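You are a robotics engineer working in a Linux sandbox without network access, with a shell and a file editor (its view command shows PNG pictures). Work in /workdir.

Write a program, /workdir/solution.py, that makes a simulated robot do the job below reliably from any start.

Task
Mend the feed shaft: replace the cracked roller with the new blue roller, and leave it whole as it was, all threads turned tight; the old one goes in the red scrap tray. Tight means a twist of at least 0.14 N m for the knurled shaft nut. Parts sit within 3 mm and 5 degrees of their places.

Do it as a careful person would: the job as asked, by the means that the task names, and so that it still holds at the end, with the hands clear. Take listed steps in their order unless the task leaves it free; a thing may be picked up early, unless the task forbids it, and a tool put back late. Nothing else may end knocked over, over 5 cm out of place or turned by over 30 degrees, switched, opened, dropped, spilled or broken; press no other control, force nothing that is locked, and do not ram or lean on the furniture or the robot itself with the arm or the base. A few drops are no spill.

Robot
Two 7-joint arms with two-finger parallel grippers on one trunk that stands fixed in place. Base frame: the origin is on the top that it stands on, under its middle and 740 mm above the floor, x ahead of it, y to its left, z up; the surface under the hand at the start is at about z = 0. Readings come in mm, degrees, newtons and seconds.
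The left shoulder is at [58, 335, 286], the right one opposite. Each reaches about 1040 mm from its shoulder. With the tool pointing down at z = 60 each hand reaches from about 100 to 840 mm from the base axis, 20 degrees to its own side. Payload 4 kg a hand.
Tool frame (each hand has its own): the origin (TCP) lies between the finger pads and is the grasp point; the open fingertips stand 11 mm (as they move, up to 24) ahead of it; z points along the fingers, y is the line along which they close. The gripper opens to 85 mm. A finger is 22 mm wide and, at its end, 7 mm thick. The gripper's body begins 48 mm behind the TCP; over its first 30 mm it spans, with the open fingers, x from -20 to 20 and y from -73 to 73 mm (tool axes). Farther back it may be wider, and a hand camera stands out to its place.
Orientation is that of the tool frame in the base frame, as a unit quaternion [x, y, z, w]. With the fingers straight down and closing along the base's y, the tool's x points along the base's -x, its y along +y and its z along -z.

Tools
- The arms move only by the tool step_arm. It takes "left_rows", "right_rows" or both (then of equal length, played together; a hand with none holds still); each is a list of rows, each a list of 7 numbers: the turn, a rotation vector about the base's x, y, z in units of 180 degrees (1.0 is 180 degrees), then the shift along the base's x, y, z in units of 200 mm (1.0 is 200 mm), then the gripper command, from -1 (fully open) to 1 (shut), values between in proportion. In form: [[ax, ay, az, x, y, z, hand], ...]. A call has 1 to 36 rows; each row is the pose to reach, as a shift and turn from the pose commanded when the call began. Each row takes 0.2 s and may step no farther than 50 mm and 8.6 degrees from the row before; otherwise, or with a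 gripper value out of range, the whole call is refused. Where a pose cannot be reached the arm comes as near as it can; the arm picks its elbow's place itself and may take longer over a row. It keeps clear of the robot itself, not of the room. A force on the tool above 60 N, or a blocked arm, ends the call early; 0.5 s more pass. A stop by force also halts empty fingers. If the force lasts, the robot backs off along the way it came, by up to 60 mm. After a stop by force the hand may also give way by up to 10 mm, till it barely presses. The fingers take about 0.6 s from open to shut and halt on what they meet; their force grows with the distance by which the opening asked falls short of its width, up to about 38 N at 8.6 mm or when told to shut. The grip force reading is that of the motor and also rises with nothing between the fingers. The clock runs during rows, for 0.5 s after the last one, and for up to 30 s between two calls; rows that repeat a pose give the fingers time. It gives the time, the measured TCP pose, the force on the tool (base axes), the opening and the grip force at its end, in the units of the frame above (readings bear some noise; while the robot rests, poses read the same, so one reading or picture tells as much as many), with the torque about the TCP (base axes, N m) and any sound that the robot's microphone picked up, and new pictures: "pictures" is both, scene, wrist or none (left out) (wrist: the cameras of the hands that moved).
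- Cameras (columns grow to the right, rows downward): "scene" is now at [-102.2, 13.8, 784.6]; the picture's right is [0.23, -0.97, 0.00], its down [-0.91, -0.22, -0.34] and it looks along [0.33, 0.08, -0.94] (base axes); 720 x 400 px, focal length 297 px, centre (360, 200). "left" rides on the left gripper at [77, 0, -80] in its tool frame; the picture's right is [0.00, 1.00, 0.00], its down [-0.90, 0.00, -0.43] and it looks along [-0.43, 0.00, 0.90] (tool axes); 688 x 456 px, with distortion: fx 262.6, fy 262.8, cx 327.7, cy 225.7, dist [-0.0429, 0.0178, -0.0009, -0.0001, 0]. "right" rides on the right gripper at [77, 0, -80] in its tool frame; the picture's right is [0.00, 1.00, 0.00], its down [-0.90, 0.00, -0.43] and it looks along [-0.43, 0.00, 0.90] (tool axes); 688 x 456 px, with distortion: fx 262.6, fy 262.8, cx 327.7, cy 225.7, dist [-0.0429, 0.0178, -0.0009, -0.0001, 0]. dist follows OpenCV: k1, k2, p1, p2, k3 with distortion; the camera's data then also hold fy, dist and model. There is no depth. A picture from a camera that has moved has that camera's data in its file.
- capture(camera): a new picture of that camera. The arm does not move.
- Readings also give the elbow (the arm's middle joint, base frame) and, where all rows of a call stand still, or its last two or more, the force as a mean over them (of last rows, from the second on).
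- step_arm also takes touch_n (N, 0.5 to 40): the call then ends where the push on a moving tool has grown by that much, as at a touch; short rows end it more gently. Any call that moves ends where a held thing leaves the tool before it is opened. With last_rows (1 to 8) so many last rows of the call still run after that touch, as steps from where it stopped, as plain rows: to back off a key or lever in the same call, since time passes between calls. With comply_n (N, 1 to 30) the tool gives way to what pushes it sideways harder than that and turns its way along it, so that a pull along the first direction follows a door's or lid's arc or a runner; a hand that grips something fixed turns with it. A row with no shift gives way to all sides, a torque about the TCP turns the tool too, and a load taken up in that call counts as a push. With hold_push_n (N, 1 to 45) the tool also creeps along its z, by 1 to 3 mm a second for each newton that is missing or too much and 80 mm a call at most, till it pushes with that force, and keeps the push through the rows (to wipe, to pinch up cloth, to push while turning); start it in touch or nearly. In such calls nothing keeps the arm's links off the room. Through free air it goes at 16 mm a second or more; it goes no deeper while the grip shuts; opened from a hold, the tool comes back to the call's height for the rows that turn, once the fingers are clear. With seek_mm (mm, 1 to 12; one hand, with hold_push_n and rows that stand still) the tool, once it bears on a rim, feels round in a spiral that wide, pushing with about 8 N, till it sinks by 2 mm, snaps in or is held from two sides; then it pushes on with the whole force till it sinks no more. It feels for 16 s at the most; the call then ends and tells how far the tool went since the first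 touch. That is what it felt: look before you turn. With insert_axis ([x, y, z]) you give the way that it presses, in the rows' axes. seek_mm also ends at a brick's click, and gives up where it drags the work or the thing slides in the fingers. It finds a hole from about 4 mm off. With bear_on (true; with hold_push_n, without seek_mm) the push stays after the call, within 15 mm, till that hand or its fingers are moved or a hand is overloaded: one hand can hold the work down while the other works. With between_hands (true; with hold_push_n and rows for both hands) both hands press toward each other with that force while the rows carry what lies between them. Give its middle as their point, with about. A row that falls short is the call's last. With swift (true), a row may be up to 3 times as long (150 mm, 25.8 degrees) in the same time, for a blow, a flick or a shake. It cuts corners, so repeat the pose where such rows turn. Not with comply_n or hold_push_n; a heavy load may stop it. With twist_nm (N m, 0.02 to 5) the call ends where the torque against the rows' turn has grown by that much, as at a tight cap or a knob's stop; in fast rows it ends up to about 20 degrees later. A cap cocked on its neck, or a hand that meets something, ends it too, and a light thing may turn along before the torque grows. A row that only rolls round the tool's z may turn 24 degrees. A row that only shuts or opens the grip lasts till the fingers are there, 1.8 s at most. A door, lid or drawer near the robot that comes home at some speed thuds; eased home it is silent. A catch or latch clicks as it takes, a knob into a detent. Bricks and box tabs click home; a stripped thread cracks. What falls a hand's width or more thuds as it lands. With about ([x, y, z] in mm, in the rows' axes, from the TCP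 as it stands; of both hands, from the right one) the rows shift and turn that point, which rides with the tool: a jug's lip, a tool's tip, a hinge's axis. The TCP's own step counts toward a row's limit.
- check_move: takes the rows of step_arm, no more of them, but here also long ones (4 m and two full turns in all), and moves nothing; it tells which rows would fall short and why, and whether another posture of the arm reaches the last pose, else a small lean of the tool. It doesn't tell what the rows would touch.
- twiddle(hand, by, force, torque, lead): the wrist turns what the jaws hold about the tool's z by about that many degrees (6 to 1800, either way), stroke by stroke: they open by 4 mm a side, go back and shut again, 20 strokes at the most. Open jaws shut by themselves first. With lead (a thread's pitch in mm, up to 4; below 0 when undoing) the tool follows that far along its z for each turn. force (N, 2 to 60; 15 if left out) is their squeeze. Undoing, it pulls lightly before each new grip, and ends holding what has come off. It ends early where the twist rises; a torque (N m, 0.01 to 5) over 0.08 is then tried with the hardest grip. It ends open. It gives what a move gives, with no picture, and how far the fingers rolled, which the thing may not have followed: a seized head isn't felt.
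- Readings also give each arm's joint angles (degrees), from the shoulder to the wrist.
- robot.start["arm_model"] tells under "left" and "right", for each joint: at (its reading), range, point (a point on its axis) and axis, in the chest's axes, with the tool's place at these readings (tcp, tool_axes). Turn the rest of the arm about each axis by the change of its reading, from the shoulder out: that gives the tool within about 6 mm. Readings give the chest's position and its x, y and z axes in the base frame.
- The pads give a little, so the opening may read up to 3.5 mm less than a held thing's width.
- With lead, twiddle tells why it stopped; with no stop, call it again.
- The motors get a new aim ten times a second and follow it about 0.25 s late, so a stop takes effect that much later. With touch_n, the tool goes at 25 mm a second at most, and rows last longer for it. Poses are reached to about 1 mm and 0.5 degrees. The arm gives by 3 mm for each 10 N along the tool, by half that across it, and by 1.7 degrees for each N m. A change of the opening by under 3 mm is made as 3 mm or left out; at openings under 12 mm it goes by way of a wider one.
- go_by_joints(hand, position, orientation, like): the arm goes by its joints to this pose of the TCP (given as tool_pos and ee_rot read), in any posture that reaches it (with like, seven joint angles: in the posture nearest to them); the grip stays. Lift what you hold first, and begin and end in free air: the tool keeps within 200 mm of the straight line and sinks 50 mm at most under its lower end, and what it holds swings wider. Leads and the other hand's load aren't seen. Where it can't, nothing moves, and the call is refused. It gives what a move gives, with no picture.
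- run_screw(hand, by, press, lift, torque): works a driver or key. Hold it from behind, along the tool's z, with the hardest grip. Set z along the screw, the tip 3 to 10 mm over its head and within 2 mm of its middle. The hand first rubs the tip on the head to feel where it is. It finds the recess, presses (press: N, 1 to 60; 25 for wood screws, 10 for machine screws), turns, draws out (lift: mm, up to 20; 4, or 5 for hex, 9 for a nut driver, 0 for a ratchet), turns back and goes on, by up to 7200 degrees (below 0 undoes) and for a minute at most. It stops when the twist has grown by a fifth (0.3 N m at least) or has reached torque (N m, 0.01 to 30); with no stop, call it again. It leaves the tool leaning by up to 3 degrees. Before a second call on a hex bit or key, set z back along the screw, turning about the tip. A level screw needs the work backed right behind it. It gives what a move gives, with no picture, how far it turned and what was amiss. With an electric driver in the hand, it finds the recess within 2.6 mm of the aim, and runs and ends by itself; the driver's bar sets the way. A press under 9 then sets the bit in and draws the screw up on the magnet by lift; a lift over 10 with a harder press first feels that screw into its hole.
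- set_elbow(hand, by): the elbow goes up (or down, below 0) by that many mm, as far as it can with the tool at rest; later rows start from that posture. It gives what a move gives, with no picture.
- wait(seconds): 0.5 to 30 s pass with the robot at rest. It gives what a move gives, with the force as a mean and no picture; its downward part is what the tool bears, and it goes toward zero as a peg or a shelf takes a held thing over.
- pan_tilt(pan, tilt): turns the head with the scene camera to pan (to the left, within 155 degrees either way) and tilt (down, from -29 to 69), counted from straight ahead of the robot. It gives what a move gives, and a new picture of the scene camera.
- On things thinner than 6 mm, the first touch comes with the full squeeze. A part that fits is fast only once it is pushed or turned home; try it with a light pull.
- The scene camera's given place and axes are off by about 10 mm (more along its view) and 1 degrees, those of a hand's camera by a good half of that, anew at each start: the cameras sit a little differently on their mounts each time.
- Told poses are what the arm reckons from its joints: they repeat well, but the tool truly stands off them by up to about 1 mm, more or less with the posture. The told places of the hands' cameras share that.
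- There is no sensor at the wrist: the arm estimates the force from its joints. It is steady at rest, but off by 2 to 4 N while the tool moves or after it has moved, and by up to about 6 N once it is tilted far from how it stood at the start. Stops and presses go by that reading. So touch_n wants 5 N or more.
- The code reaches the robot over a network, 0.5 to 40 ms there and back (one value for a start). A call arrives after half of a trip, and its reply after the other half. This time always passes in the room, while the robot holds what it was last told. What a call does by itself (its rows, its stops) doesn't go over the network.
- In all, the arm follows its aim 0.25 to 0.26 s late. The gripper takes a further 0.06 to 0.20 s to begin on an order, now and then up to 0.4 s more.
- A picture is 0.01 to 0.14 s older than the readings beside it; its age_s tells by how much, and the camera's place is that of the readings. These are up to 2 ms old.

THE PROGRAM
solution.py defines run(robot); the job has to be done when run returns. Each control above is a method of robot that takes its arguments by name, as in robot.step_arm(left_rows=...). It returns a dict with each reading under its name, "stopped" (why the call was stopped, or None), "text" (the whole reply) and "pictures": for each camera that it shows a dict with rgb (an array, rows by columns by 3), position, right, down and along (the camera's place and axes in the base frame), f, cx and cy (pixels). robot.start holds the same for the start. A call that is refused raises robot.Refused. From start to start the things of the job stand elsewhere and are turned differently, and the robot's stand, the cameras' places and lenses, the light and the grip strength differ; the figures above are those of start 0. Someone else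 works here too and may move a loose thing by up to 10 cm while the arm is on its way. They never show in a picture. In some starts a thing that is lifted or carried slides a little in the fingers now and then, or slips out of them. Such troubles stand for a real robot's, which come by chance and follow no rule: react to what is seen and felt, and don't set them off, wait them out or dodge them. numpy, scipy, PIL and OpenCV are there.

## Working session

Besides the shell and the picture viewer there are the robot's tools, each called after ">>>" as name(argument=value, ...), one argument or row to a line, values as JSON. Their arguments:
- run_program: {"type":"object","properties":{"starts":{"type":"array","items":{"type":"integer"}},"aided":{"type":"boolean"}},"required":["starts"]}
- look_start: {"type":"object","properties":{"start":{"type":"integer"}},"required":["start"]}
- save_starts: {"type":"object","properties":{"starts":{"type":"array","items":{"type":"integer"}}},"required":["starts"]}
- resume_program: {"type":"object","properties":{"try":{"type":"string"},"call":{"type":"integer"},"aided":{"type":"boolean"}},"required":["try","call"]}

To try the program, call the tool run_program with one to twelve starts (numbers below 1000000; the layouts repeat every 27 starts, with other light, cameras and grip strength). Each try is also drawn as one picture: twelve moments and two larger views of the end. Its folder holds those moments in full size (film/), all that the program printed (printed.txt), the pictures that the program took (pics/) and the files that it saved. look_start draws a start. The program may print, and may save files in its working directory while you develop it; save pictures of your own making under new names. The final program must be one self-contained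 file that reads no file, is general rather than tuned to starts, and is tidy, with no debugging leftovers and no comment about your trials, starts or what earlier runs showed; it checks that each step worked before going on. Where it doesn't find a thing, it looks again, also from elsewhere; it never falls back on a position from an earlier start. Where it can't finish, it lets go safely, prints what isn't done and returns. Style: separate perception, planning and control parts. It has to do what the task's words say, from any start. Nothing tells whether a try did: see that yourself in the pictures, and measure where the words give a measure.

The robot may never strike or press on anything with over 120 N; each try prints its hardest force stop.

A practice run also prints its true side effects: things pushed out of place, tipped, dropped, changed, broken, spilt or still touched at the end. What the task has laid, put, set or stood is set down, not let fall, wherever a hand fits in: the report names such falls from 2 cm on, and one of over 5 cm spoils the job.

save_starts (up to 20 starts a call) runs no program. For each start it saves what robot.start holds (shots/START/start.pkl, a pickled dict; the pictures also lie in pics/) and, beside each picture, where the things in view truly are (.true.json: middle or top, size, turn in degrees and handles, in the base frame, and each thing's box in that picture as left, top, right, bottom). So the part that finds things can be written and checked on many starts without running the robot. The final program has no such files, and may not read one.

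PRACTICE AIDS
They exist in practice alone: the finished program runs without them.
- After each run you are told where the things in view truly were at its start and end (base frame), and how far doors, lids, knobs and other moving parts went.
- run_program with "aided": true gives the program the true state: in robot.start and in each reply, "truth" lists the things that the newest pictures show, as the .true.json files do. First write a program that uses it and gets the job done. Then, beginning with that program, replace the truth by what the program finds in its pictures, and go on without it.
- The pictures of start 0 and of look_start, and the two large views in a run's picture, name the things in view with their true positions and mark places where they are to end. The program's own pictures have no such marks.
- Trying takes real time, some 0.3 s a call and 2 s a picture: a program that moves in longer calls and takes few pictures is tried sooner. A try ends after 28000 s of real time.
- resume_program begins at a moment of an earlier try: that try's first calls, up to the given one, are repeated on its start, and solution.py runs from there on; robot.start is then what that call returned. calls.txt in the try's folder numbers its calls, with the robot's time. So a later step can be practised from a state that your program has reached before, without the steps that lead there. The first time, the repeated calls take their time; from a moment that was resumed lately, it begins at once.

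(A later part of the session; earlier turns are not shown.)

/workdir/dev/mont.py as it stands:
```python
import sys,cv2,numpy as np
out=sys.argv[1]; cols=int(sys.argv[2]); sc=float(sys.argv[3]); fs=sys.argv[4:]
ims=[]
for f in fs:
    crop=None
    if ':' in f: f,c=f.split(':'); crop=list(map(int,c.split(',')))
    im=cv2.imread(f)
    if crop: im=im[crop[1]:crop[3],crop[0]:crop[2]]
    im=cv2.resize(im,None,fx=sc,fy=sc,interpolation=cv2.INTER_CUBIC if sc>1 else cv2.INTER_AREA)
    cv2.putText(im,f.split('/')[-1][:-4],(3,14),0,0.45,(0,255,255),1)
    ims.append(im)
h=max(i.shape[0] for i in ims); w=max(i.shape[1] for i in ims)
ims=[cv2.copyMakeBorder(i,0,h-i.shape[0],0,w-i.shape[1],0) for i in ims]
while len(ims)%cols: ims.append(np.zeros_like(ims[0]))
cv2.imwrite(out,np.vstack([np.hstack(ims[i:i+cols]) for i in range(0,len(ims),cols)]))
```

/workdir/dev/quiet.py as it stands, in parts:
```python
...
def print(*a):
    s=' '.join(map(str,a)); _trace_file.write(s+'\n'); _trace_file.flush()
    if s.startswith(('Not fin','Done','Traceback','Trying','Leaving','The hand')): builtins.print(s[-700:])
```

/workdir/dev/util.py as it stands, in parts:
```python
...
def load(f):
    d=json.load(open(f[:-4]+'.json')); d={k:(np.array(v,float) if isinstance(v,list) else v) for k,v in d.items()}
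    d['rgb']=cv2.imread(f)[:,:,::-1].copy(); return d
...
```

>>> run_program(
  starts=[324,405,406,407,408,409,410,411,412,413,414,415],
)

```text
start 324: the program ran to its end; ended at 614 s after 402 calls; force stops 0; side effects: none; picture: runs/030_start324/film.png
truly, at the start (base frame, mm): drive gear middle [151.0, 127.0, 41.0], turned -86.0 degrees; short spacer middle [151.0, 127.0, 54.0], turned -86.0 degrees; blue roller middle [81.0, 168.0, 12.0], turned -177.0 degrees; blue roller middle [151.0, 127.0, 132.0], turned -86.0 degrees; belt pulley middle [151.0, 127.0, 164.0], turned -86.0 degrees; knurled shaft nut middle [151.0, 127.0, 177.0], turned -86.0 degrees; cracked roller middle [151.0, 127.0, 74.0], turned -86.0 degrees; feed scrap top [212.0, -159.0, 4.0], turned -86.0 degrees; leaflet middle [454.0, 252.0, 133.0], turned -86.0 degrees
truly, at the end (base frame, mm): drive gear middle [151.0, 127.0, 41.0], turned -86.0 degrees; short spacer middle [151.0, 128.0, 54.0], turned -86.0 degrees; blue roller middle [151.0, 127.0, 74.0], turned 164.0 degrees; blue roller middle [152.0, 127.0, 132.0], turned -85.0 degrees; belt pulley middle [151.0, 128.0, 164.0], turned -36.0 degrees; knurled shaft nut middle [151.0, 127.0, 177.0], turned -13.0 degrees; cracked roller middle [215.0, -158.0, 16.0], turned -86.0 degrees; feed scrap top [212.0, -159.0, 4.0], turned -86.0 degrees; leaflet middle [454.0, 252.0, 133.0], turned -86.0 degrees; red scrap tray middle [212.0, -159.0, 15.0], turned -86.0 degrees
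Trying again: the brass bush has slipped from the fingers.
Done: the new roller is on the shaft, the nut is tight, and the cracked roller is in the tray.

start 405: the program ran to its end; ended at 612 s after 394 calls; force stops 0; side effects: none; picture: runs/030_start405/film.png
truly, at the start (base frame, mm): drive gear middle [151.0, 127.0, 41.0], turned -86.0 degrees; short spacer middle [151.0, 127.0, 54.0], turned -86.0 degrees; blue roller middle [81.0, 168.0, 12.0], turned -177.0 degrees; long spacer middle [151.0, 127.0, 103.0], turned -86.0 degrees; blue roller middle [151.0, 127.0, 132.0], turned -86.0 degrees; brass bush middle [151.0, 127.0, 151.0], turned -86.0 degrees; belt pulley middle [151.0, 127.0, 164.0], turned -86.0 degrees; knurled shaft nut middle [151.0, 127.0, 177.0], turned -86.0 degrees; cracked roller middle [151.0, 127.0, 74.0], turned -86.0 degrees; feed scrap top [212.0, -159.0, 4.0], turned -86.0 degrees; leaflet middle [454.0, 252.0, 133.0], turned -86.0 degrees; red scrap tray middle [212.0, -159.0, 15.0], turned -86.0 degrees
truly, at the end (base frame, mm): drive gear middle [151.0, 127.0, 41.0], turned -86.0 degrees; short spacer middle [151.0, 128.0, 54.0], turned -88.0 degrees; blue roller middle [151.0, 127.0, 74.0], turned 163.0 degrees; long spacer middle [152.0, 127.0, 103.0], turned 131.0 degrees; blue roller middle [151.0, 127.0, 132.0], turned -86.0 degrees; brass bush middle [151.0, 127.0, 151.0], turned -84.0 degrees; belt pulley middle [151.0, 127.0, 164.0], turned -37.0 degrees; knurled shaft nut middle [151.0, 127.0, 177.0], turned -5.0 degrees; cracked roller middle [216.0, -158.0, 16.0], turned -86.0 degrees; feed scrap top [212.0, -159.0, 4.0], turned -86.0 degrees; leaflet middle [454.0, 252.0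, 133.0], turned -86.0 degrees; red scrap tray middle [212.0, -159.0, 15.0], turned -86.0 degrees
Trying again: the belt pulley is not where it was.
Done: the new roller is on the shaft, the nut is tight, and the cracked roller is in the tray.

start 406: the program ran to its end; ended at 649 s after 395 calls; force stops 0; side effects: none; picture: runs/030_start406/film.png
truly, at the start (base frame, mm): drive gear middle [170.0, 186.0, 41.0], turned -95.0 degrees; blue roller middle [261.0, 76.0, 12.0], turned -146.0 degrees; long spacer middle [170.0, 186.0, 103.0], turned -95.0 degrees; blue roller middle [170.0, 186.0, 132.0], turned -95.0 degrees; brass bush middle [170.0, 186.0, 151.0], turned -95.0 degrees; belt pulley middle [170.0, 186.0, 164.0], turned -95.0 degrees; knurled shaft nut middle [170.0, 186.0, 177.0], turned -95.0 degrees; cracked roller middle [170.0, 186.0, 74.0], turned -95.0 degrees; feed scrap top [186.0, -106.0, 4.0], turned -95.0 degrees; leaflet middle [445.0, 72.0, 133.0], turned -81.0 degrees
truly, at the end (base frame, mm): drive gear middle [171.0, 186.0, 41.0], turned -95.0 degrees; blue roller middle [170.0, 186.0, 74.0], turned -142.0 degrees; long spacer middle [170.0, 186.0, 103.0], turned -73.0 degrees; blue roller middle [171.0, 186.0, 132.0], turned -94.0 degrees; brass bush middle [170.0, 186.0, 151.0], turned -77.0 degrees; belt pulley middle [171.0, 186.0, 164.0], turned 166.0 degrees; knurled shaft nut middle [170.0, 186.0, 177.0], turned -13.0 degrees; cracked roller middle [184.0, -104.0, 16.0], turned -95.0 degrees; feed scrap top [186.0, -106.0, 4.0], turned -95.0 degrees; leaflet middle [445.0, 72.0, 133.0], turned -81.0 degrees; red scrap tray middle [186.0, -106.0, 15.0], turned -95.0 degrees
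Trying again: the new roller is not where it was.
Done: the new roller is on the shaft, the nut is tight, and the cracked roller is in the tray.

start 407: the program ran to its end; ended at 586 s after 378 calls; force stops 0; side effects: none; picture: runs/030_start407/film.png
truly, at the start (base frame, mm): drive gear middle [181.0, 114.0, 41.0], turned -95.0 degrees; short spacer middle [181.0, 114.0, 54.0], turned -95.0 degrees; blue roller middle [81.0, 73.0, 12.0], turned 90.0 degrees; long spacer middle [181.0, 114.0, 103.0], turned -95.0 degrees; blue roller middle [181.0, 114.0, 132.0], turned -95.0 degrees; brass bush middle [181.0, 114.0, 151.0], turned -95.0 degrees; belt pulley middle [181.0, 114.0, 164.0], turned -95.0 degrees; knurled shaft nut middle [181.0, 114.0, 177.0], turned -95.0 degrees; cracked roller middle [181.0, 114.0, 74.0], turned -95.0 degrees; feed scrap top [183.0, -53.0, 4.0], turned 117.0 degrees; leaflet middle [489.0, 90.0, 133.0], turned -103.0 degrees; red scrap tray middle [183.0, -53.0, 15.0], turned 117.0 degrees
truly, at the end (base frame, mm): drive gear middle [181.0, 114.0, 41.0], turned -95.0 degrees; short spacer middle [181.0, 114.0, 54.0], turned -95.0 degrees; blue roller middle [181.0, 114.0, 74.0], turned 40.0 degrees; long spacer middle [181.0, 114.0, 103.0], turned -136.0 degrees; blue roller middle [181.0, 114.0, 132.0], turned -31.0 degrees; brass bush middle [181.0, 114.0, 151.0], turned -95.0 degrees; belt pulley middle [181.0, 114.0, 164.0], turned -96.0 degrees; knurled shaft nut middle [181.0, 114.0, 177.0], turned -17.0 degrees; cracked roller middle [182.0, -55.0, 16.0], turned -75.0 degrees; feed scrap top [183.0, -53.0, 4.0], turned 117.0 degrees; red scrap tray middle [183.0, -53.0, 15.0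], turned 117.0 degrees; leaflet middle [489.0, 90.0, 133.0], turned -103.0 degrees
Done: the new roller is on the shaft, the nut is tight, and the cracked roller is in the tray.

start 408: the program ran to its end; ended at 586 s after 365 calls; force stops 0; side effects: none; picture: runs/030_start408/film.png
truly, at the start (base frame, mm): drive gear middle [142.0, 143.0, 41.0], turned -84.0 degrees; blue roller middle [208.0, 34.0, 12.0], turned -153.0 degrees; blue roller middle [142.0, 143.0, 132.0], turned -84.0 degrees; belt pulley middle [142.0, 143.0, 164.0], turned -84.0 degrees; knurled shaft nut middle [142.0, 143.0, 177.0], turned -84.0 degrees; cracked roller middle [142.0, 143.0, 74.0], turned -84.0 degrees; feed scrap top [213.0, -141.0, 4.0], turned -84.0 degrees; leaflet middle [444.0, 275.0, 133.0], turned -74.0 degrees; red scrap tray middle [213.0, -141.0, 15.0], turned -84.0 degrees
truly, at the end (base frame, mm): drive gear middle [142.0, 144.0, 41.0], turned -84.0 degrees; blue roller middle [142.0, 144.0, 74.0], turned -152.0 degrees; blue roller middle [142.0, 144.0, 132.0], turned -83.0 degrees; belt pulley middle [142.0, 144.0, 164.0], turned -84.0 degrees; knurled shaft nut middle [142.0, 143.0, 177.0], turned -14.0 degrees; cracked roller middle [216.0, -139.0, 16.0], turned -85.0 degrees; feed scrap top [213.0, -141.0, 4.0], turned -84.0 degrees; leaflet middle [444.0, 275.0, 133.0], turned -74.0 degrees; red scrap tray middle [213.0, -141.0, 15.0], turned -84.0 degrees
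Done: the new roller is on the shaft, the nut is tight, and the cracked roller is in the tray.

start 409: the program ran to its end; ended at 583 s after 376 calls; force stops 0; side effects: none; picture: runs/030_start409/film.png
truly, at the start (base frame, mm): drive gear middle [159.0, 143.0, 41.0], turned -85.0 degrees; blue roller middle [170.0, 232.0, 12.0], turned 154.0 degrees; long spacer middle [159.0, 143.0, 103.0], turned -85.0 degrees; blue roller middle [159.0, 143.0, 132.0], turned -85.0 degrees; brass bush middle [159.0, 143.0, 151.0], turned -85.0 degrees; belt pulley middle [159.0, 143.0, 164.0], turned -85.0 degrees; knurled shaft nut middle [159.0, 143.0, 177.0], turned -85.0 degrees; cracked roller middle [159.0, 143.0, 74.0], turned -85.0 degrees; feed scrap top [224.0, -142.0, 4.0], turned -85.0 degrees; leaflet middle [505.0, 61.0, 133.0], turned -85.0 degrees; red scrap tray middle [224.0, -142.0, 15.0], turned -85.0 degrees
truly, at the end (base frame, mm): drive gear middle [159.0, 144.0, 41.0], turned -85.0 degrees; blue roller middle [159.0, 144.0, 74.0], turned 153.0 degrees; long spacer middle [159.0, 144.0, 103.0], turned -112.0 degrees; blue roller middle [159.0, 144.0, 132.0], turned -85.0 degrees; brass bush middle [159.0, 144.0, 151.0], turned -16.0 degrees; belt pulley middle [160.0, 144.0, 164.0], turned -85.0 degrees; knurled shaft nut middle [159.0, 143.0, 177.0], turned -5.0 degrees; cracked roller middle [225.0, -137.0, 16.0], turned -85.0 degrees; feed scrap top [224.0, -142.0, 4.0], turned -85.0 degrees; leaflet middle [505.0, 61.0, 133.0], turned -85.0 degrees; red scrap tray middle [224.0, -142.0, 15.0], turned -85.0 degrees
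Done: the new roller is on the shaft, the nut is tight, and the cracked roller is in the tray.

start 410: the program ran to its end; ended at 605 s after 396 calls; force stops 0; side effects: none; picture: runs/030_start410/film.png
truly, at the start (base frame, mm): drive gear middle [141.0, 55.0, 41.0], turned -94.0 degrees; blue roller middle [200.0, 20.0, 12.0], turned -103.0 degrees; long spacer middle [141.0, 55.0, 103.0], turned -94.0 degrees; blue roller middle [141.0, 55.0, 132.0], turned -94.0 degrees; belt pulley middle [141.0, 55.0, 164.0], turned -94.0 degrees; knurled shaft nut middle [141.0, 55.0, 177.0], turned -94.0 degrees; cracked roller middle [141.0, 55.0, 74.0], turned -94.0 degrees; feed scrap top [141.0, -94.0, 4.0], turned 82.0 degrees; leaflet middle [436.0, 15.0, 133.0], turned -89.0 degrees; red scrap tray middle [141.0, -94.0, 15.0], turned 82.0 degrees
truly, at the end (base frame, mm): drive gear middle [141.0, 55.0, 41.0], turned -95.0 degrees; blue roller middle [141.0, 55.0, 74.0], turned -102.0 degrees; long spacer middle [142.0, 55.0, 103.0], turned 155.0 degrees; blue roller middle [141.0, 55.0, 132.0], turned -94.0 degrees; belt pulley middle [142.0, 55.0, 164.0], turned -94.0 degrees; knurled shaft nut middle [141.0, 55.0, 177.0], turned 18.0 degrees; cracked roller middle [141.0, -96.0, 16.0], turned -95.0 degrees; feed scrap top [141.0, -94.0, 4.0], turned 82.0 degrees; red scrap tray middle [141.0, -94.0, 15.0], turned 82.0 degrees; leaflet middle [436.0, 15.0, 133.0], turned -89.0 degrees
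Trying again: the long spacer has slid in the fingers.
Done: the new roller is on the shaft, the nut is tight, and the cracked roller is in the tray.

start 411: the program ran to its end; ended at 612 s after 395 calls; force stops 0; side effects: none; picture: runs/030_start411/film.png
truly, at the start (base frame, mm): drive gear middle [118.0, 84.0, 41.0], turned -86.0 degrees; blue roller middle [172.0, -26.0, 12.0], turned 26.0 degrees; blue roller middle [118.0, 84.0, 132.0], turned -86.0 degrees; belt pulley middle [118.0, 84.0, 164.0], turned -86.0 degrees; knurled shaft nut middle [118.0, 84.0, 177.0], turned -86.0 degrees; cracked roller middle [118.0, 84.0, 74.0], turned -86.0 degrees; feed scrap top [178.0, -202.0, 4.0], turned -86.0 degrees; leaflet middle [427.0, 78.0, 133.0], turned -93.0 degrees; red scrap tray middle [178.0, -202.0, 15.0], turned -86.0 degrees
truly, at the end (base frame, mm): drive gear middle [118.0, 85.0, 41.0], turned -86.0 degrees; blue roller middle [118.0, 85.0, 74.0], turned 27.0 degrees; blue roller middle [118.0, 85.0, 132.0], turned -86.0 degrees; belt pulley middle [118.0, 85.0, 164.0], turned -82.0 degrees; knurled shaft nut middle [118.0, 84.0, 177.0], turned -4.0 degrees; cracked roller middle [178.0, -202.0, 16.0], turned -86.0 degrees; feed scrap top [178.0, -202.0, 4.0], turned -86.0 degrees; leaflet middle [427.0, 78.0, 133.0], turned -93.0 degrees; red scrap tray middle [178.0, -202.0, 15.0], turned -86.0 degrees
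Trying again: the belt pulley is not where it was.
Done: the new roller is on the shaft, the nut is tight, and the cracked roller is in the tray.

start 412: the program ran to its end; ended at 556 s after 362 calls; force stops 0; side effects: none; picture: runs/030_start412/film.png
truly, at the start (base frame, mm): drive gear middle [143.0, 171.0, 41.0], turned -89.0 degrees; blue roller middle [261.0, 171.0, 12.0], turned -4.0 degrees; blue roller middle [143.0, 171.0, 132.0], turned -89.0 degrees; belt pulley middle [143.0, 171.0, 164.0], turned -89.0 degrees; knurled shaft nut middle [143.0, 171.0, 177.0], turned -89.0 degrees; cracked roller middle [143.0, 171.0, 74.0], turned -89.0 degrees; feed scrap top [191.0, -117.0, 4.0], turned -89.0 degrees; leaflet middle [454.0, 162.0, 133.0], turned -92.0 degrees; red scrap tray middle [191.0, -117.0, 15.0], turned -89.0 degrees
truly, at the end (base frame, mm): drive gear middle [143.0, 171.0, 41.0], turned -89.0 degrees; blue roller middle [143.0, 171.0, 74.0], turned 16.0 degrees; blue roller middle [143.0, 172.0, 132.0], turned -89.0 degrees; belt pulley middle [143.0, 171.0, 164.0], turned -168.0 degrees; knurled shaft nut middle [143.0, 171.0, 177.0], turned -58.0 degrees; cracked roller middle [195.0, -119.0, 16.0], turned -89.0 degrees; feed scrap top [191.0, -117.0, 4.0], turned -89.0 degrees; leaflet middle [454.0, 162.0, 133.0], turned -92.0 degrees; red scrap tray middle [191.0, -117.0, 15.0], turned -89.0 degrees
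Done: the new roller is on the shaft, the nut is tight, and the cracked roller is in the tray.

start 413: the program ran to its end; ended at 652 s after 415 calls; force stops 0; side effects: none; picture: runs/030_start413/film.png
truly, at the start (base frame, mm): drive gear middle [68.0, 152.0, 41.0], turned -92.0 degrees; blue roller middle [105.0, -15.0, 12.0], turned 24.0 degrees; blue roller middle [68.0, 152.0, 132.0], turned -92.0 degrees; belt pulley middle [68.0, 152.0, 164.0], turned -92.0 degrees; knurled shaft nut middle [68.0, 152.0, 177.0], turned -92.0 degrees; cracked roller middle [68.0, 152.0, 74.0], turned -92.0 degrees; feed scrap top [100.0, -139.0, 4.0], turned -92.0 degrees; leaflet middle [359.0, 31.0, 133.0], turned -110.0 degrees
truly, at the end (base frame, mm): drive gear middle [68.0, 152.0, 41.0], turned -92.0 degrees; blue roller middle [68.0, 152.0, 74.0], turned 24.0 degrees; blue roller middle [68.0, 152.0, 132.0], turned -91.0 degrees; belt pulley middle [68.0, 152.0, 164.0], turned -91.0 degrees; knurled shaft nut middle [68.0, 152.0, 177.0], turned 15.0 degrees; cracked roller middle [99.0, -136.0, 16.0], turned -81.0 degrees; feed scrap top [100.0, -139.0, 4.0], turned -92.0 degrees; leaflet middle [359.0, 31.0, 133.0], turned -110.0 degrees; red scrap tray middle [100.0, -139.0, 15.0], turned -92.0 degrees
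Trying again: the long spacer has slid in the fingers.
Done: the new roller is on the shaft, the nut is tight, and the cracked roller is in the tray.

start 414: the program ran to its end; ended at 570 s after 367 calls; force stops 0; side effects: none; picture: runs/030_start414/film.png
truly, at the start (base frame, mm): drive gear middle [145.0, 95.0, 41.0], turned -90.0 degrees; blue roller middle [196.0, 165.0, 12.0], turned 51.0 degrees; long spacer middle [145.0, 95.0, 103.0], turned -90.0 degrees; blue roller middle [145.0, 95.0, 132.0], turned -90.0 degrees; belt pulley middle [145.0, 95.0, 164.0], turned -90.0 degrees; knurled shaft nut middle [145.0, 95.0, 177.0], turned -90.0 degrees; cracked roller middle [145.0, 95.0, 74.0], turned -90.0 degrees; feed scrap top [184.0, -195.0, 4.0], turned -90.0 degrees; leaflet middle [466.0, 80.0, 133.0], turned -98.0 degrees
truly, at the end (base frame, mm): drive gear middle [145.0, 95.0, 41.0], turned -88.0 degrees; blue roller middle [145.0, 95.0, 74.0], turned 51.0 degrees; long spacer middle [146.0, 96.0, 103.0], turned 163.0 degrees; blue roller middle [145.0, 95.0, 132.0], turned -101.0 degrees; belt pulley middle [145.0, 95.0, 164.0], turned -98.0 degrees; knurled shaft nut middle [145.0, 95.0, 177.0], turned -6.0 degrees; cracked roller middle [186.0, -196.0, 16.0], turned -88.0 degrees; feed scrap top [184.0, -195.0, 4.0], turned -90.0 degrees; leaflet middle [466.0, 80.0, 133.0], turned -98.0 degrees; red scrap tray middle [184.0, -195.0, 15.0], turned -90.0 degrees
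Done: the new roller is on the shaft, the nut is tight, and the cracked roller is in the tray.

start 415: the program ran to its end; ended at 640 s after 435 calls; force stops 0; side effects: none; picture: runs/030_start415/film.png
truly, at the start (base frame, mm): drive gear middle [170.0, 152.0, 41.0], turned -92.0 degrees; blue roller middle [116.0, 27.0, 12.0], turned 159.0 degrees; blue roller middle [170.0, 152.0, 132.0], turned -92.0 degrees; belt pulley middle [170.0, 152.0, 164.0], turned -92.0 degrees; knurled shaft nut middle [170.0, 152.0, 177.0], turned -92.0 degrees; cracked roller middle [170.0, 152.0, 74.0], turned -92.0 degrees; feed scrap top [201.0, -139.0, 4.0], turned -92.0 degrees; leaflet middle [486.0, 61.0, 133.0], turned -101.0 degrees; red scrap tray middle [201.0, -139.0, 15.0], turned -92.0 degrees
truly, at the end (base frame, mm): drive gear middle [170.0, 152.0, 41.0], turned -92.0 degrees; blue roller middle [171.0, 152.0, 74.0], turned 159.0 degrees; blue roller middle [171.0, 152.0, 132.0], turned -98.0 degrees; belt pulley middle [171.0, 152.0, 164.0], turned -114.0 degrees; knurled shaft nut middle [170.0, 152.0, 177.0], turned -33.0 degrees; cracked roller middle [204.0, -139.0, 16.0], turned -92.0 degrees; feed scrap top [201.0, -139.0, 4.0], turned -92.0 degrees; leaflet middle [486.0, 61.0, 133.0], turned -101.0 degrees; red scrap tray middle [201.0, -139.0, 15.0], turned -92.0 degrees
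Trying again: the brass bush has slid in the fingers.
Trying again: the belt pulley has slid in the fingers.
Trying again: the belt pulley is not where it was.
Done: the new roller is on the shaft, the nut is tight, and the cracked roller is in the tray.
```

View /workdir/runs/030_start324/film.png

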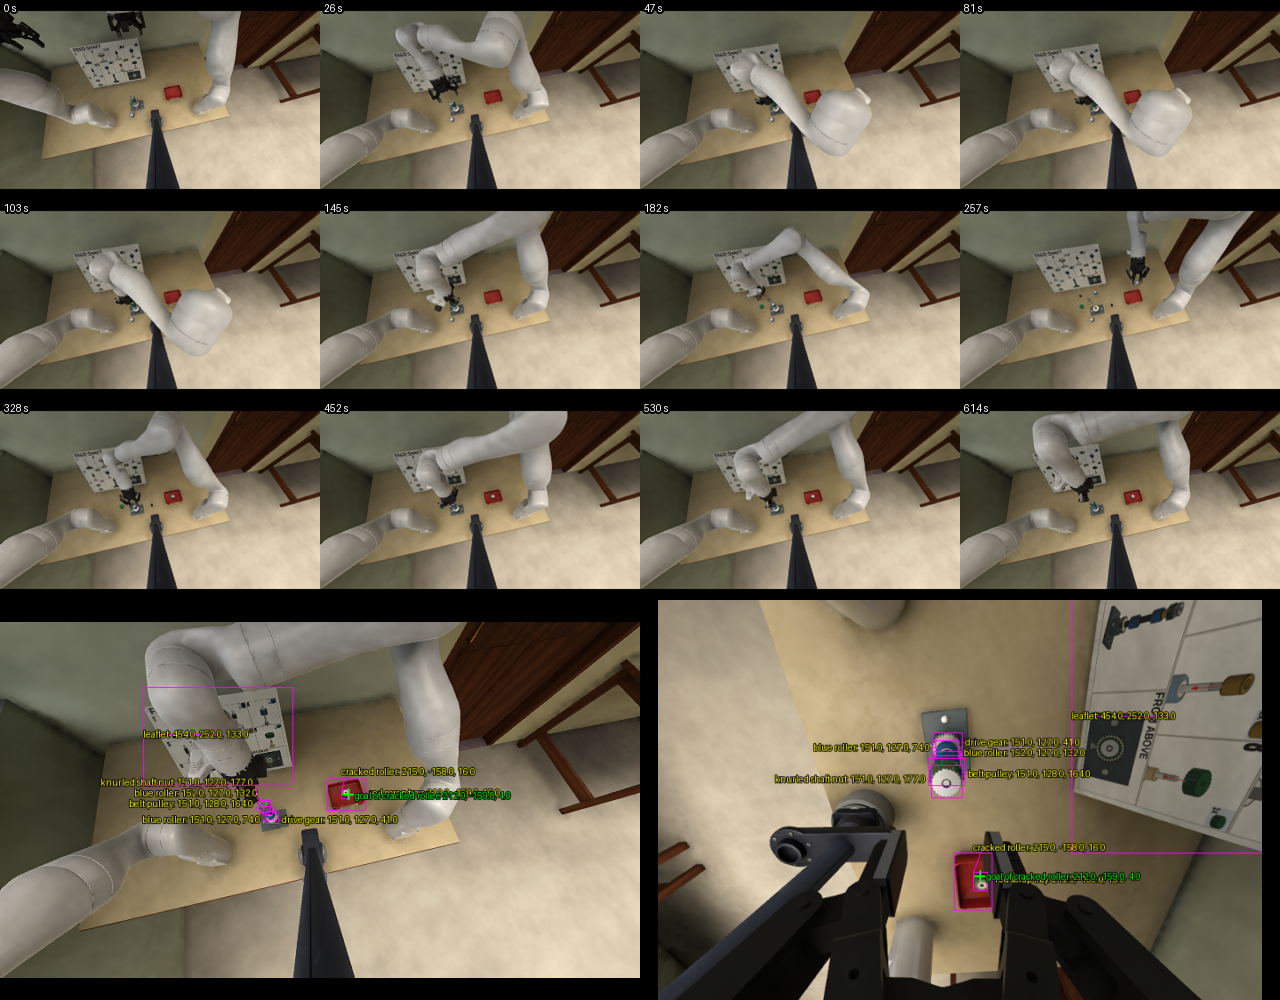

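>>> run_program(
  starts=[416,417,418,419,420,421,422,423,424,425,426,427],
)

```text
start 416: the program ran to its end; ended at 608 s after 381 calls; force stops 0; side effects: none; picture: runs/031_start416/film.png
truly, at the start (base frame, mm): drive gear middle [184.0, 103.0, 41.0], turned -96.0 degrees; blue roller middle [49.0, -90.0, 12.0], turned -126.0 degrees; long spacer middle [184.0, 103.0, 103.0], turned -96.0 degrees; blue roller middle [184.0, 103.0, 132.0], turned -96.0 degrees; belt pulley middle [184.0, 103.0, 164.0], turned -96.0 degrees; knurled shaft nut middle [184.0, 103.0, 177.0], turned -96.0 degrees; cracked roller middle [184.0, 103.0, 74.0], turned -96.0 degrees; feed scrap top [207.0, -55.0, 4.0], turned -35.0 degrees; leaflet middle [490.0, -59.0, 133.0], turned -110.0 degrees
truly, at the end (base frame, mm): drive gear middle [184.0, 103.0, 41.0], turned -96.0 degrees; blue roller middle [184.0, 102.0, 74.0], turned -126.0 degrees; long spacer middle [184.0, 103.0, 103.0], turned -96.0 degrees; blue roller middle [184.0, 102.0, 132.0], turned -165.0 degrees; belt pulley middle [184.0, 103.0, 164.0], turned -95.0 degrees; knurled shaft nut middle [184.0, 103.0, 177.0], turned -28.0 degrees; cracked roller middle [205.0, -55.0, 16.0], turned -106.0 degrees; feed scrap top [207.0, -55.0, 4.0], turned -35.0 degrees; red scrap tray middle [207.0, -55.0, 15.0], turned -35.0 degrees; leaflet middle [490.0, -59.0, 133.0], turned -110.0 degrees
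Done: the new roller is on the shaft, the nut is tight, and the cracked roller is in the tray.

start 417: the program ran to its end; ended at 588 s after 400 calls; force stops 0; side effects: none; picture: runs/031_start417/film.png
truly, at the start (base frame, mm): drive gear middle [148.0, 121.0, 41.0], turned -87.0 degrees; blue roller middle [36.0, -89.0, 12.0], turned -78.0 degrees; blue roller middle [148.0, 121.0, 132.0], turned -87.0 degrees; belt pulley middle [148.0, 121.0, 164.0], turned -87.0 degrees; knurled shaft nut middle [148.0, 121.0, 177.0], turned -87.0 degrees; cracked roller middle [148.0, 121.0, 74.0], turned -87.0 degrees; feed scrap top [202.0, -167.0, 4.0], turned -87.0 degrees; leaflet middle [430.0, 117.0, 133.0], turned -78.0 degrees; red scrap tray middle [202.0, -167.0, 15.0], turned -87.0 degrees
truly, at the end (base frame, mm): drive gear middle [148.0, 121.0, 41.0], turned -87.0 degrees; blue roller middle [148.0, 121.0, 74.0], turned -77.0 degrees; long spacer middle [148.0, 120.0, 103.0], turned -83.0 degrees; blue roller middle [148.0, 121.0, 132.0], turned -87.0 degrees; belt pulley middle [148.0, 120.0, 164.0], turned -87.0 degrees; knurled shaft nut middle [148.0, 121.0, 177.0], turned -5.0 degrees; cracked roller middle [202.0, -166.0, 16.0], turned -57.0 degrees; feed scrap top [202.0, -167.0, 4.0], turned -87.0 degrees; leaflet middle [430.0, 117.0, 133.0], turned -78.0 degrees; red scrap tray middle [202.0, -167.0, 15.0], turned -87.0 degrees
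Done: the new roller is on the shaft, the nut is tight, and the cracked roller is in the tray.

start 418: the program ran to its end; ended at 578 s after 371 calls; force stops 0; side effects: none; picture: runs/031_start418/film.png
truly, at the start (base frame, mm): drive gear middle [163.0, 161.0, 41.0], turned -87.0 degrees; blue roller middle [184.0, -13.0, 12.0], turned -123.0 degrees; blue roller middle [163.0, 161.0, 132.0], turned -87.0 degrees; belt pulley middle [163.0, 161.0, 164.0], turned -87.0 degrees; knurled shaft nut middle [163.0, 161.0, 177.0], turned -87.0 degrees; cracked roller middle [163.0, 161.0, 74.0], turned -87.0 degrees; feed scrap top [216.0, -127.0, 4.0], turned -87.0 degrees; leaflet middle [421.0, 214.0, 133.0], turned -88.0 degrees; red scrap tray middle [216.0, -127.0, 15.0], turned -87.0 degrees
truly, at the end (base frame, mm): drive gear middle [163.0, 161.0, 41.0], turned -88.0 degrees; blue roller middle [163.0, 161.0, 74.0], turned 178.0 degrees; blue roller middle [163.0, 161.0, 132.0], turned -88.0 degrees; belt pulley middle [163.0, 161.0, 164.0], turned -87.0 degrees; knurled shaft nut middle [163.0, 161.0, 177.0], turned -5.0 degrees; cracked roller middle [216.0, -122.0, 16.0], turned -87.0 degrees; feed scrap top [216.0, -127.0, 4.0], turned -87.0 degrees; leaflet middle [421.0, 214.0, 133.0], turned -88.0 degrees; red scrap tray middle [216.0, -127.0, 15.0], turned -87.0 degrees
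Done: the new roller is on the shaft, the nut is tight, and the cracked roller is in the tray.

start 419: the program ran to its end; ended at 650 s after 427 calls; force stops 0; side effects: none; picture: runs/031_start419/film.png
truly, at the start (base frame, mm): drive gear middle [117.0, 214.0, 41.0], turned -84.0 degrees; blue roller middle [25.0, 106.0, 12.0], turned -76.0 degrees; long spacer middle [117.0, 214.0, 103.0], turned -84.0 degrees; blue roller middle [117.0, 214.0, 132.0], turned -84.0 degrees; belt pulley middle [117.0, 214.0, 164.0], turned -84.0 degrees; knurled shaft nut middle [117.0, 214.0, 177.0], turned -84.0 degrees; cracked roller middle [117.0, 214.0, 74.0], turned -84.0 degrees; feed scrap top [186.0, -71.0, 4.0], turned -84.0 degrees; leaflet middle [386.0, 370.0, 133.0], turned -85.0 degrees; red scrap tray middle [186.0, -71.0, 15.0], turned -84.0 degrees
truly, at the end (base frame, mm): drive gear middle [117.0, 214.0, 41.0], turned -85.0 degrees; blue roller middle [117.0, 214.0, 74.0], turned -123.0 degrees; long spacer middle [117.0, 214.0, 103.0], turned -83.0 degrees; blue roller middle [117.0, 214.0, 132.0], turned -66.0 degrees; belt pulley middle [118.0, 214.0, 164.0], turned -84.0 degrees; knurled shaft nut middle [117.0, 214.0, 177.0], turned -33.0 degrees; cracked roller middle [185.0, -70.0, 16.0], turned -75.0 degrees; feed scrap top [186.0, -71.0, 4.0], turned -84.0 degrees; leaflet middle [386.0, 370.0, 133.0], turned -85.0 degrees; red scrap tray middle [186.0, -71.0, 15.0], turned -84.0 degrees
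Trying again: the new roller is not where it was.
Done: the new roller is on the shaft, the nut is tight, and the cracked roller is in the tray.

start 420: the program ran to its end; ended at 574 s after 368 calls; force stops 0; side effects: none; picture: runs/031_start420/film.png
truly, at the start (base frame, mm): drive gear middle [194.0, 208.0, 41.0], turned -97.0 degrees; blue roller middle [91.0, -21.0, 12.0], turned -95.0 degrees; long spacer middle [194.0, 208.0, 103.0], turned -97.0 degrees; blue roller middle [194.0, 208.0, 132.0], turned -97.0 degrees; belt pulley middle [194.0, 208.0, 164.0], turned -97.0 degrees; knurled shaft nut middle [194.0, 208.0, 177.0], turned -97.0 degrees; cracked roller middle [194.0, 208.0, 74.0], turned -97.0 degrees; feed scrap top [200.0, -85.0, 4.0], turned -97.0 degrees; leaflet middle [491.0, 200.0, 133.0], turned -97.0 degrees; red scrap tray middle [200.0, -85.0, 15.0], turned -97.0 degrees
truly, at the end (base frame, mm): drive gear middle [194.0, 208.0, 41.0], turned -99.0 degrees; blue roller middle [194.0, 208.0, 74.0], turned -95.0 degrees; long spacer middle [194.0, 208.0, 103.0], turned -119.0 degrees; blue roller middle [194.0, 208.0, 132.0], turned -108.0 degrees; belt pulley middle [194.0, 208.0, 164.0], turned -97.0 degrees; knurled shaft nut middle [194.0, 208.0, 177.0], turned -12.0 degrees; cracked roller middle [200.0, -84.0, 16.0], turned -99.0 degrees; feed scrap top [200.0, -85.0, 4.0], turned -97.0 degrees; leaflet middle [491.0, 200.0, 133.0], turned -97.0 degrees; red scrap tray middle [200.0, -85.0, 15.0], turned -97.0 degrees
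Done: the new roller is on the shaft, the nut is tight, and the cracked roller is in the tray.

start 421: the program ran to its end; ended at 646 s after 405 calls; force stops 0; side effects: none; picture: runs/031_start421/film.png
truly, at the start (base frame, mm): drive gear middle [77.0, 162.0, 41.0], turned -85.0 degrees; blue roller middle [81.0, 42.0, 12.0], turned -105.0 degrees; blue roller middle [77.0, 162.0, 132.0], turned -85.0 degrees; belt pulley middle [77.0, 162.0, 164.0], turned -85.0 degrees; knurled shaft nut middle [77.0, 162.0, 177.0], turned -85.0 degrees; cracked roller middle [77.0, 162.0, 74.0], turned -85.0 degrees; feed scrap top [142.0, -123.0, 4.0], turned -85.0 degrees; leaflet middle [256.0, 315.0, 133.0], turned -81.0 degrees; red scrap tray middle [142.0, -123.0, 15.0], turned -85.0 degrees
truly, at the end (base frame, mm): drive gear middle [77.0, 162.0, 41.0], turned -87.0 degrees; blue roller middle [77.0, 162.0, 74.0], turned -164.0 degrees; blue roller middle [77.0, 162.0, 132.0], turned 92.0 degrees; belt pulley middle [78.0, 162.0, 164.0], turned -85.0 degrees; knurled shaft nut middle [77.0, 162.0, 177.0], turned -55.0 degrees; cracked roller middle [143.0, -120.0, 16.0], turned -68.0 degrees; feed scrap top [142.0, -123.0, 4.0], turned -85.0 degrees; leaflet middle [256.0, 315.0, 133.0], turned -81.0 degrees; red scrap tray middle [142.0, -123.0, 15.0], turned -85.0 degrees
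Done: the new roller is on the shaft, the nut is tight, and the cracked roller is in the tray.

start 422: the program ran to its end; ended at 584 s after 372 calls; force stops 0; side effects: none; picture: runs/031_start422/film.png
truly, at the start (base frame, mm): drive gear middle [116.0, 100.0, 41.0], turned -90.0 degrees; blue roller middle [218.0, 83.0, 12.0], turned 21.0 degrees; blue roller middle [116.0, 100.0, 132.0], turned -90.0 degrees; belt pulley middle [116.0, 100.0, 164.0], turned -90.0 degrees; knurled shaft nut middle [116.0, 100.0, 177.0], turned -90.0 degrees; cracked roller middle [116.0, 100.0, 74.0], turned -90.0 degrees; feed scrap top [151.0, -39.0, 4.0], turned -76.0 degrees; leaflet middle [369.0, 185.0, 133.0], turned -89.0 degrees; red scrap tray middle [151.0, -39.0, 15.0], turned -76.0 degrees
truly, at the end (base frame, mm): drive gear middle [116.0, 100.0, 41.0], turned -89.0 degrees; blue roller middle [116.0, 100.0, 74.0], turned 62.0 degrees; blue roller middle [116.0, 100.0, 132.0], turned -60.0 degrees; belt pulley middle [116.0, 100.0, 164.0], turned -91.0 degrees; knurled shaft nut middle [116.0, 100.0, 177.0], turned -7.0 degrees; cracked roller middle [151.0, -39.0, 16.0], turned -89.0 degrees; feed scrap top [151.0, -39.0, 4.0], turned -76.0 degrees; red scrap tray middle [151.0, -39.0, 15.0], turned -76.0 degrees; leaflet middle [369.0, 185.0, 133.0], turned -89.0 degrees
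Done: the new roller is on the shaft, the nut is tight, and the cracked roller is in the tray.

start 423: the program ran to its end; ended at 636 s after 423 calls; force stops 0; side effects: none; picture: runs/031_start423/film.png
truly, at the start (base frame, mm): drive gear middle [173.0, -267.0, 41.0], turned -46.0 degrees; blue roller middle [212.0, -526.0, 12.0], turned 150.0 degrees; long spacer middle [173.0, -267.0, 103.0], turned -46.0 degrees; blue roller middle [173.0, -267.0, 132.0], turned -46.0 degrees; belt pulley middle [173.0, -267.0, 164.0], turned -46.0 degrees; knurled shaft nut middle [173.0, -267.0, 177.0], turned -46.0 degrees; cracked roller middle [173.0, -267.0, 74.0], turned -46.0 degrees; feed scrap top [286.0, -350.0, 4.0], turned -48.0 degrees; leaflet middle [359.0, -18.0, 133.0], turned -31.0 degrees; red scrap tray middle [286.0, -350.0, 15.0], turned -48.0 degrees
truly, at the end (base frame, mm): drive gear middle [174.0, -267.0, 41.0], turned -46.0 degrees; blue roller middle [174.0, -267.0, 74.0], turned 100.0 degrees; long spacer middle [173.0, -267.0, 103.0], turned -75.0 degrees; blue roller middle [174.0, -267.0, 132.0], turned -46.0 degrees; belt pulley middle [174.0, -267.0, 164.0], turned -56.0 degrees; knurled shaft nut middle [173.0, -267.0, 177.0], turned -43.0 degrees; cracked roller middle [283.0, -348.0, 16.0], turned -46.0 degrees; feed scrap top [286.0, -350.0, 4.0], turned -48.0 degrees; red scrap tray middle [286.0, -350.0, 15.0], turned -48.0 degrees; leaflet middle [359.0, -18.0, 133.0], turned -31.0 degrees
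Done: the new roller is on the shaft, the nut is tight, and the cracked roller is in the tray.

start 424: the program ran to its end; ended at 564 s after 361 calls; force stops 0; side effects: none; picture: runs/031_start424/film.png
truly, at the start (base frame, mm): drive gear middle [116.0, -133.0, 41.0], turned -48.0 degrees; blue roller middle [151.0, -244.0, 12.0], turned -21.0 degrees; blue roller middle [116.0, -133.0, 132.0], turned -48.0 degrees; belt pulley middle [116.0, -133.0, 164.0], turned -48.0 degrees; knurled shaft nut middle [116.0, -133.0, 177.0], turned -48.0 degrees; cracked roller middle [116.0, -133.0, 74.0], turned -48.0 degrees; feed scrap top [247.0, -374.0, 4.0], turned -63.0 degrees; leaflet middle [353.0, -50.0, 133.0], turned -55.0 degrees; red scrap tray middle [247.0, -374.0, 15.0], turned -63.0 degrees
truly, at the end (base frame, mm): drive gear middle [116.0, -133.0, 41.0], turned -49.0 degrees; blue roller middle [116.0, -133.0, 74.0], turned -21.0 degrees; long spacer middle [116.0, -133.0, 103.0], turned -87.0 degrees; blue roller middle [116.0, -133.0, 132.0], turned -20.0 degrees; belt pulley middle [116.0, -133.0, 164.0], turned -28.0 degrees; knurled shaft nut middle [116.0, -133.0, 177.0], turned 48.0 degrees; cracked roller middle [247.0, -371.0, 16.0], turned -29.0 degrees; feed scrap top [247.0, -374.0, 4.0], turned -63.0 degrees; leaflet middle [353.0, -50.0, 133.0], turned -55.0 degrees; red scrap tray middle [247.0, -374.0, 15.0], turned -63.0 degrees
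Done: the new roller is on the shaft, the nut is tight, and the cracked roller is in the tray.

start 425: the program ran to its end; ended at 682 s after 395 calls; force stops 0; side effects: none; picture: runs/031_start425/film.png
truly, at the start (base frame, mm): drive gear middle [155.0, -9.0, 41.0], turned -92.0 degrees; blue roller middle [146.0, 98.0, 12.0], turned -141.0 degrees; blue roller middle [155.0, -9.0, 132.0], turned -92.0 degrees; belt pulley middle [155.0, -9.0, 164.0], turned -92.0 degrees; knurled shaft nut middle [155.0, -9.0, 177.0], turned -92.0 degrees; cracked roller middle [155.0, -9.0, 74.0], turned -92.0 degrees; feed scrap top [187.0, -141.0, 4.0], turned -118.0 degrees; leaflet middle [451.0, 61.0, 133.0], turned -86.0 degrees
truly, at the end (base frame, mm): drive gear middle [155.0, -9.0, 41.0], turned -92.0 degrees; blue roller middle [155.0, -9.0, 74.0], turned -142.0 degrees; long spacer middle [155.0, -9.0, 103.0], turned -93.0 degrees; blue roller middle [155.0, -9.0, 132.0], turned -103.0 degrees; brass bush middle [155.0, -9.0, 151.0], turned -106.0 degrees; belt pulley middle [154.0, -9.0, 164.0], turned -104.0 degrees; knurled shaft nut middle [155.0, -9.0, 177.0], turned -44.0 degrees; cracked roller middle [187.0, -138.0, 16.0], turned -93.0 degrees; feed scrap top [187.0, -141.0, 4.0], turned -118.0 degrees; red scrap tray middle [187.0, -141.0, 15.0], turned -118.0 degrees; leaflet middle [451.0, 61.0, 133.0], turned -86.0 degrees
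Trying again: the shaft nut is not where it was.
Done: the new roller is on the shaft, the nut is tight, and the cracked roller is in the tray.

start 426: the program ran to its end; ended at 617 s after 402 calls; force stops 0; side effects: none; picture: runs/031_start426/film.png
truly, at the start (base frame, mm): drive gear middle [163.0, 216.0, 41.0], turned -90.0 degrees; blue roller middle [216.0, 86.0, 12.0], turned -108.0 degrees; long spacer middle [163.0, 216.0, 103.0], turned -90.0 degrees; blue roller middle [163.0, 216.0, 132.0], turned -90.0 degrees; belt pulley middle [163.0, 216.0, 164.0], turned -90.0 degrees; knurled shaft nut middle [163.0, 216.0, 177.0], turned -90.0 degrees; cracked roller middle [163.0, 216.0, 74.0], turned -90.0 degrees; feed scrap top [201.0, -75.0, 4.0], turned -90.0 degrees; leaflet middle [413.0, 165.0, 133.0], turned -103.0 degrees; red scrap tray middle [201.0, -75.0, 15.0], turned -90.0 degrees
truly, at the end (base frame, mm): drive gear middle [163.0, 216.0, 41.0], turned -90.0 degrees; blue roller middle [163.0, 216.0, 74.0], turned 103.0 degrees; blue roller middle [164.0, 216.0, 132.0], turned -94.0 degrees; belt pulley middle [164.0, 215.0, 164.0], turned -115.0 degrees; knurled shaft nut middle [163.0, 216.0, 177.0], turned -154.0 degrees; cracked roller middle [203.0, -71.0, 16.0], turned -91.0 degrees; feed scrap top [201.0, -75.0, 4.0], turned -90.0 degrees; leaflet middle [414.0, 164.0, 133.0], turned -103.0 degrees; red scrap tray middle [201.0, -75.0, 15.0], turned -90.0 degrees
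Trying again: the shaft nut has slipped from the fingers.
Trying again: the shaft nut has slipped from the fingers.
Trying again: the brass bush has slipped from the fingers.
Done: the new roller is on the shaft, the nut is tight, and the cracked roller is in the tray.

start 427: the program ran to its end; ended at 611 s after 389 calls; force stops 0; side effects: none; picture: runs/031_start427/film.png
truly, at the start (base frame, mm): drive gear middle [160.0, 100.0, 41.0], turned -90.0 degrees; blue roller middle [243.0, 54.0, 12.0], turned -89.0 degrees; blue roller middle [160.0, 100.0, 132.0], turned -90.0 degrees; belt pulley middle [160.0, 100.0, 164.0], turned -90.0 degrees; knurled shaft nut middle [160.0, 100.0, 177.0], turned -90.0 degrees; cracked roller middle [160.0, 100.0, 74.0], turned -90.0 degrees; feed scrap top [201.0, -190.0, 4.0], turned -90.0 degrees; leaflet middle [384.0, 120.0, 133.0], turned -87.0 degrees
truly, at the end (base frame, mm): drive gear middle [160.0, 100.0, 41.0], turned -90.0 degrees; blue roller middle [160.0, 100.0, 74.0], turned -29.0 degrees; blue roller middle [161.0, 100.0, 132.0], turned 37.0 degrees; belt pulley middle [161.0, 100.0, 164.0], turned -30.0 degrees; knurled shaft nut middle [160.0, 100.0, 177.0], turned -6.0 degrees; cracked roller middle [205.0, -190.0, 16.0], turned -90.0 degrees; feed scrap top [201.0, -190.0, 4.0], turned -90.0 degrees; leaflet middle [384.0, 120.0, 133.0], turned -87.0 degrees; red scrap tray middle [201.0, -190.0, 15.0], turned -90.0 degrees
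Done: the new roller is on the shaft, the nut is tight, and the cracked roller is in the tray.
```

```bash
cd /workdir && python3 - <<'EOF'
import json
for t in json.load(open('shots/21/pics/000_scene.true.json'))['things']:
    if t['name']=='leaflet': print(t)
EOF
P=runs/031_start426/pics; ls $P | grep png | tr '\n' ' '; F=$(ls $P/*.png | sed -n 12,27p); python3 dev/mont.py /tmp/m.png 4 0.6 $F
```

```text
{'name': 'leaflet', 'centre': [413.0, 165.0, 133.0], 'size': [420.0, 193.0, 265.0], 'yaw': -103.0, 'tilt': 0, 'foot_top_z': [0.0, 265.0], 'box': [377, 89, 529, 245]}
000_left.png 000_right.png 000_scene.png 001_scene.png 002_scene.png 003_scene.png 008_right.png 014_right.png 018_right.png 021_right.png 028_right.png 032_right.png 099_right.png 116_right.png 119_right.png 132_right.png 140_right.png 154_right.png 162_right.png 176_right.png 184_right.png 198_right.png 206_right.png 220_right.png 222_right.png 229_right.png 236_right.png 238_right.png 240_right.png 246_right.png 266_right.png 268_right.png 270_right.png 276_right.png 288_right.png 290_right.png 292_right.png 297_right.png 312_right.png 314_right.png 316_right.png 324_right.png 327_right.png 332_right.png 334_right.png 336_right.png 341_right.png 356_right.png 358_right.png 360_right.png 366_right.png 382_right.png 384_right.png 386_right.png 391_right.png 449_right.png 
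```

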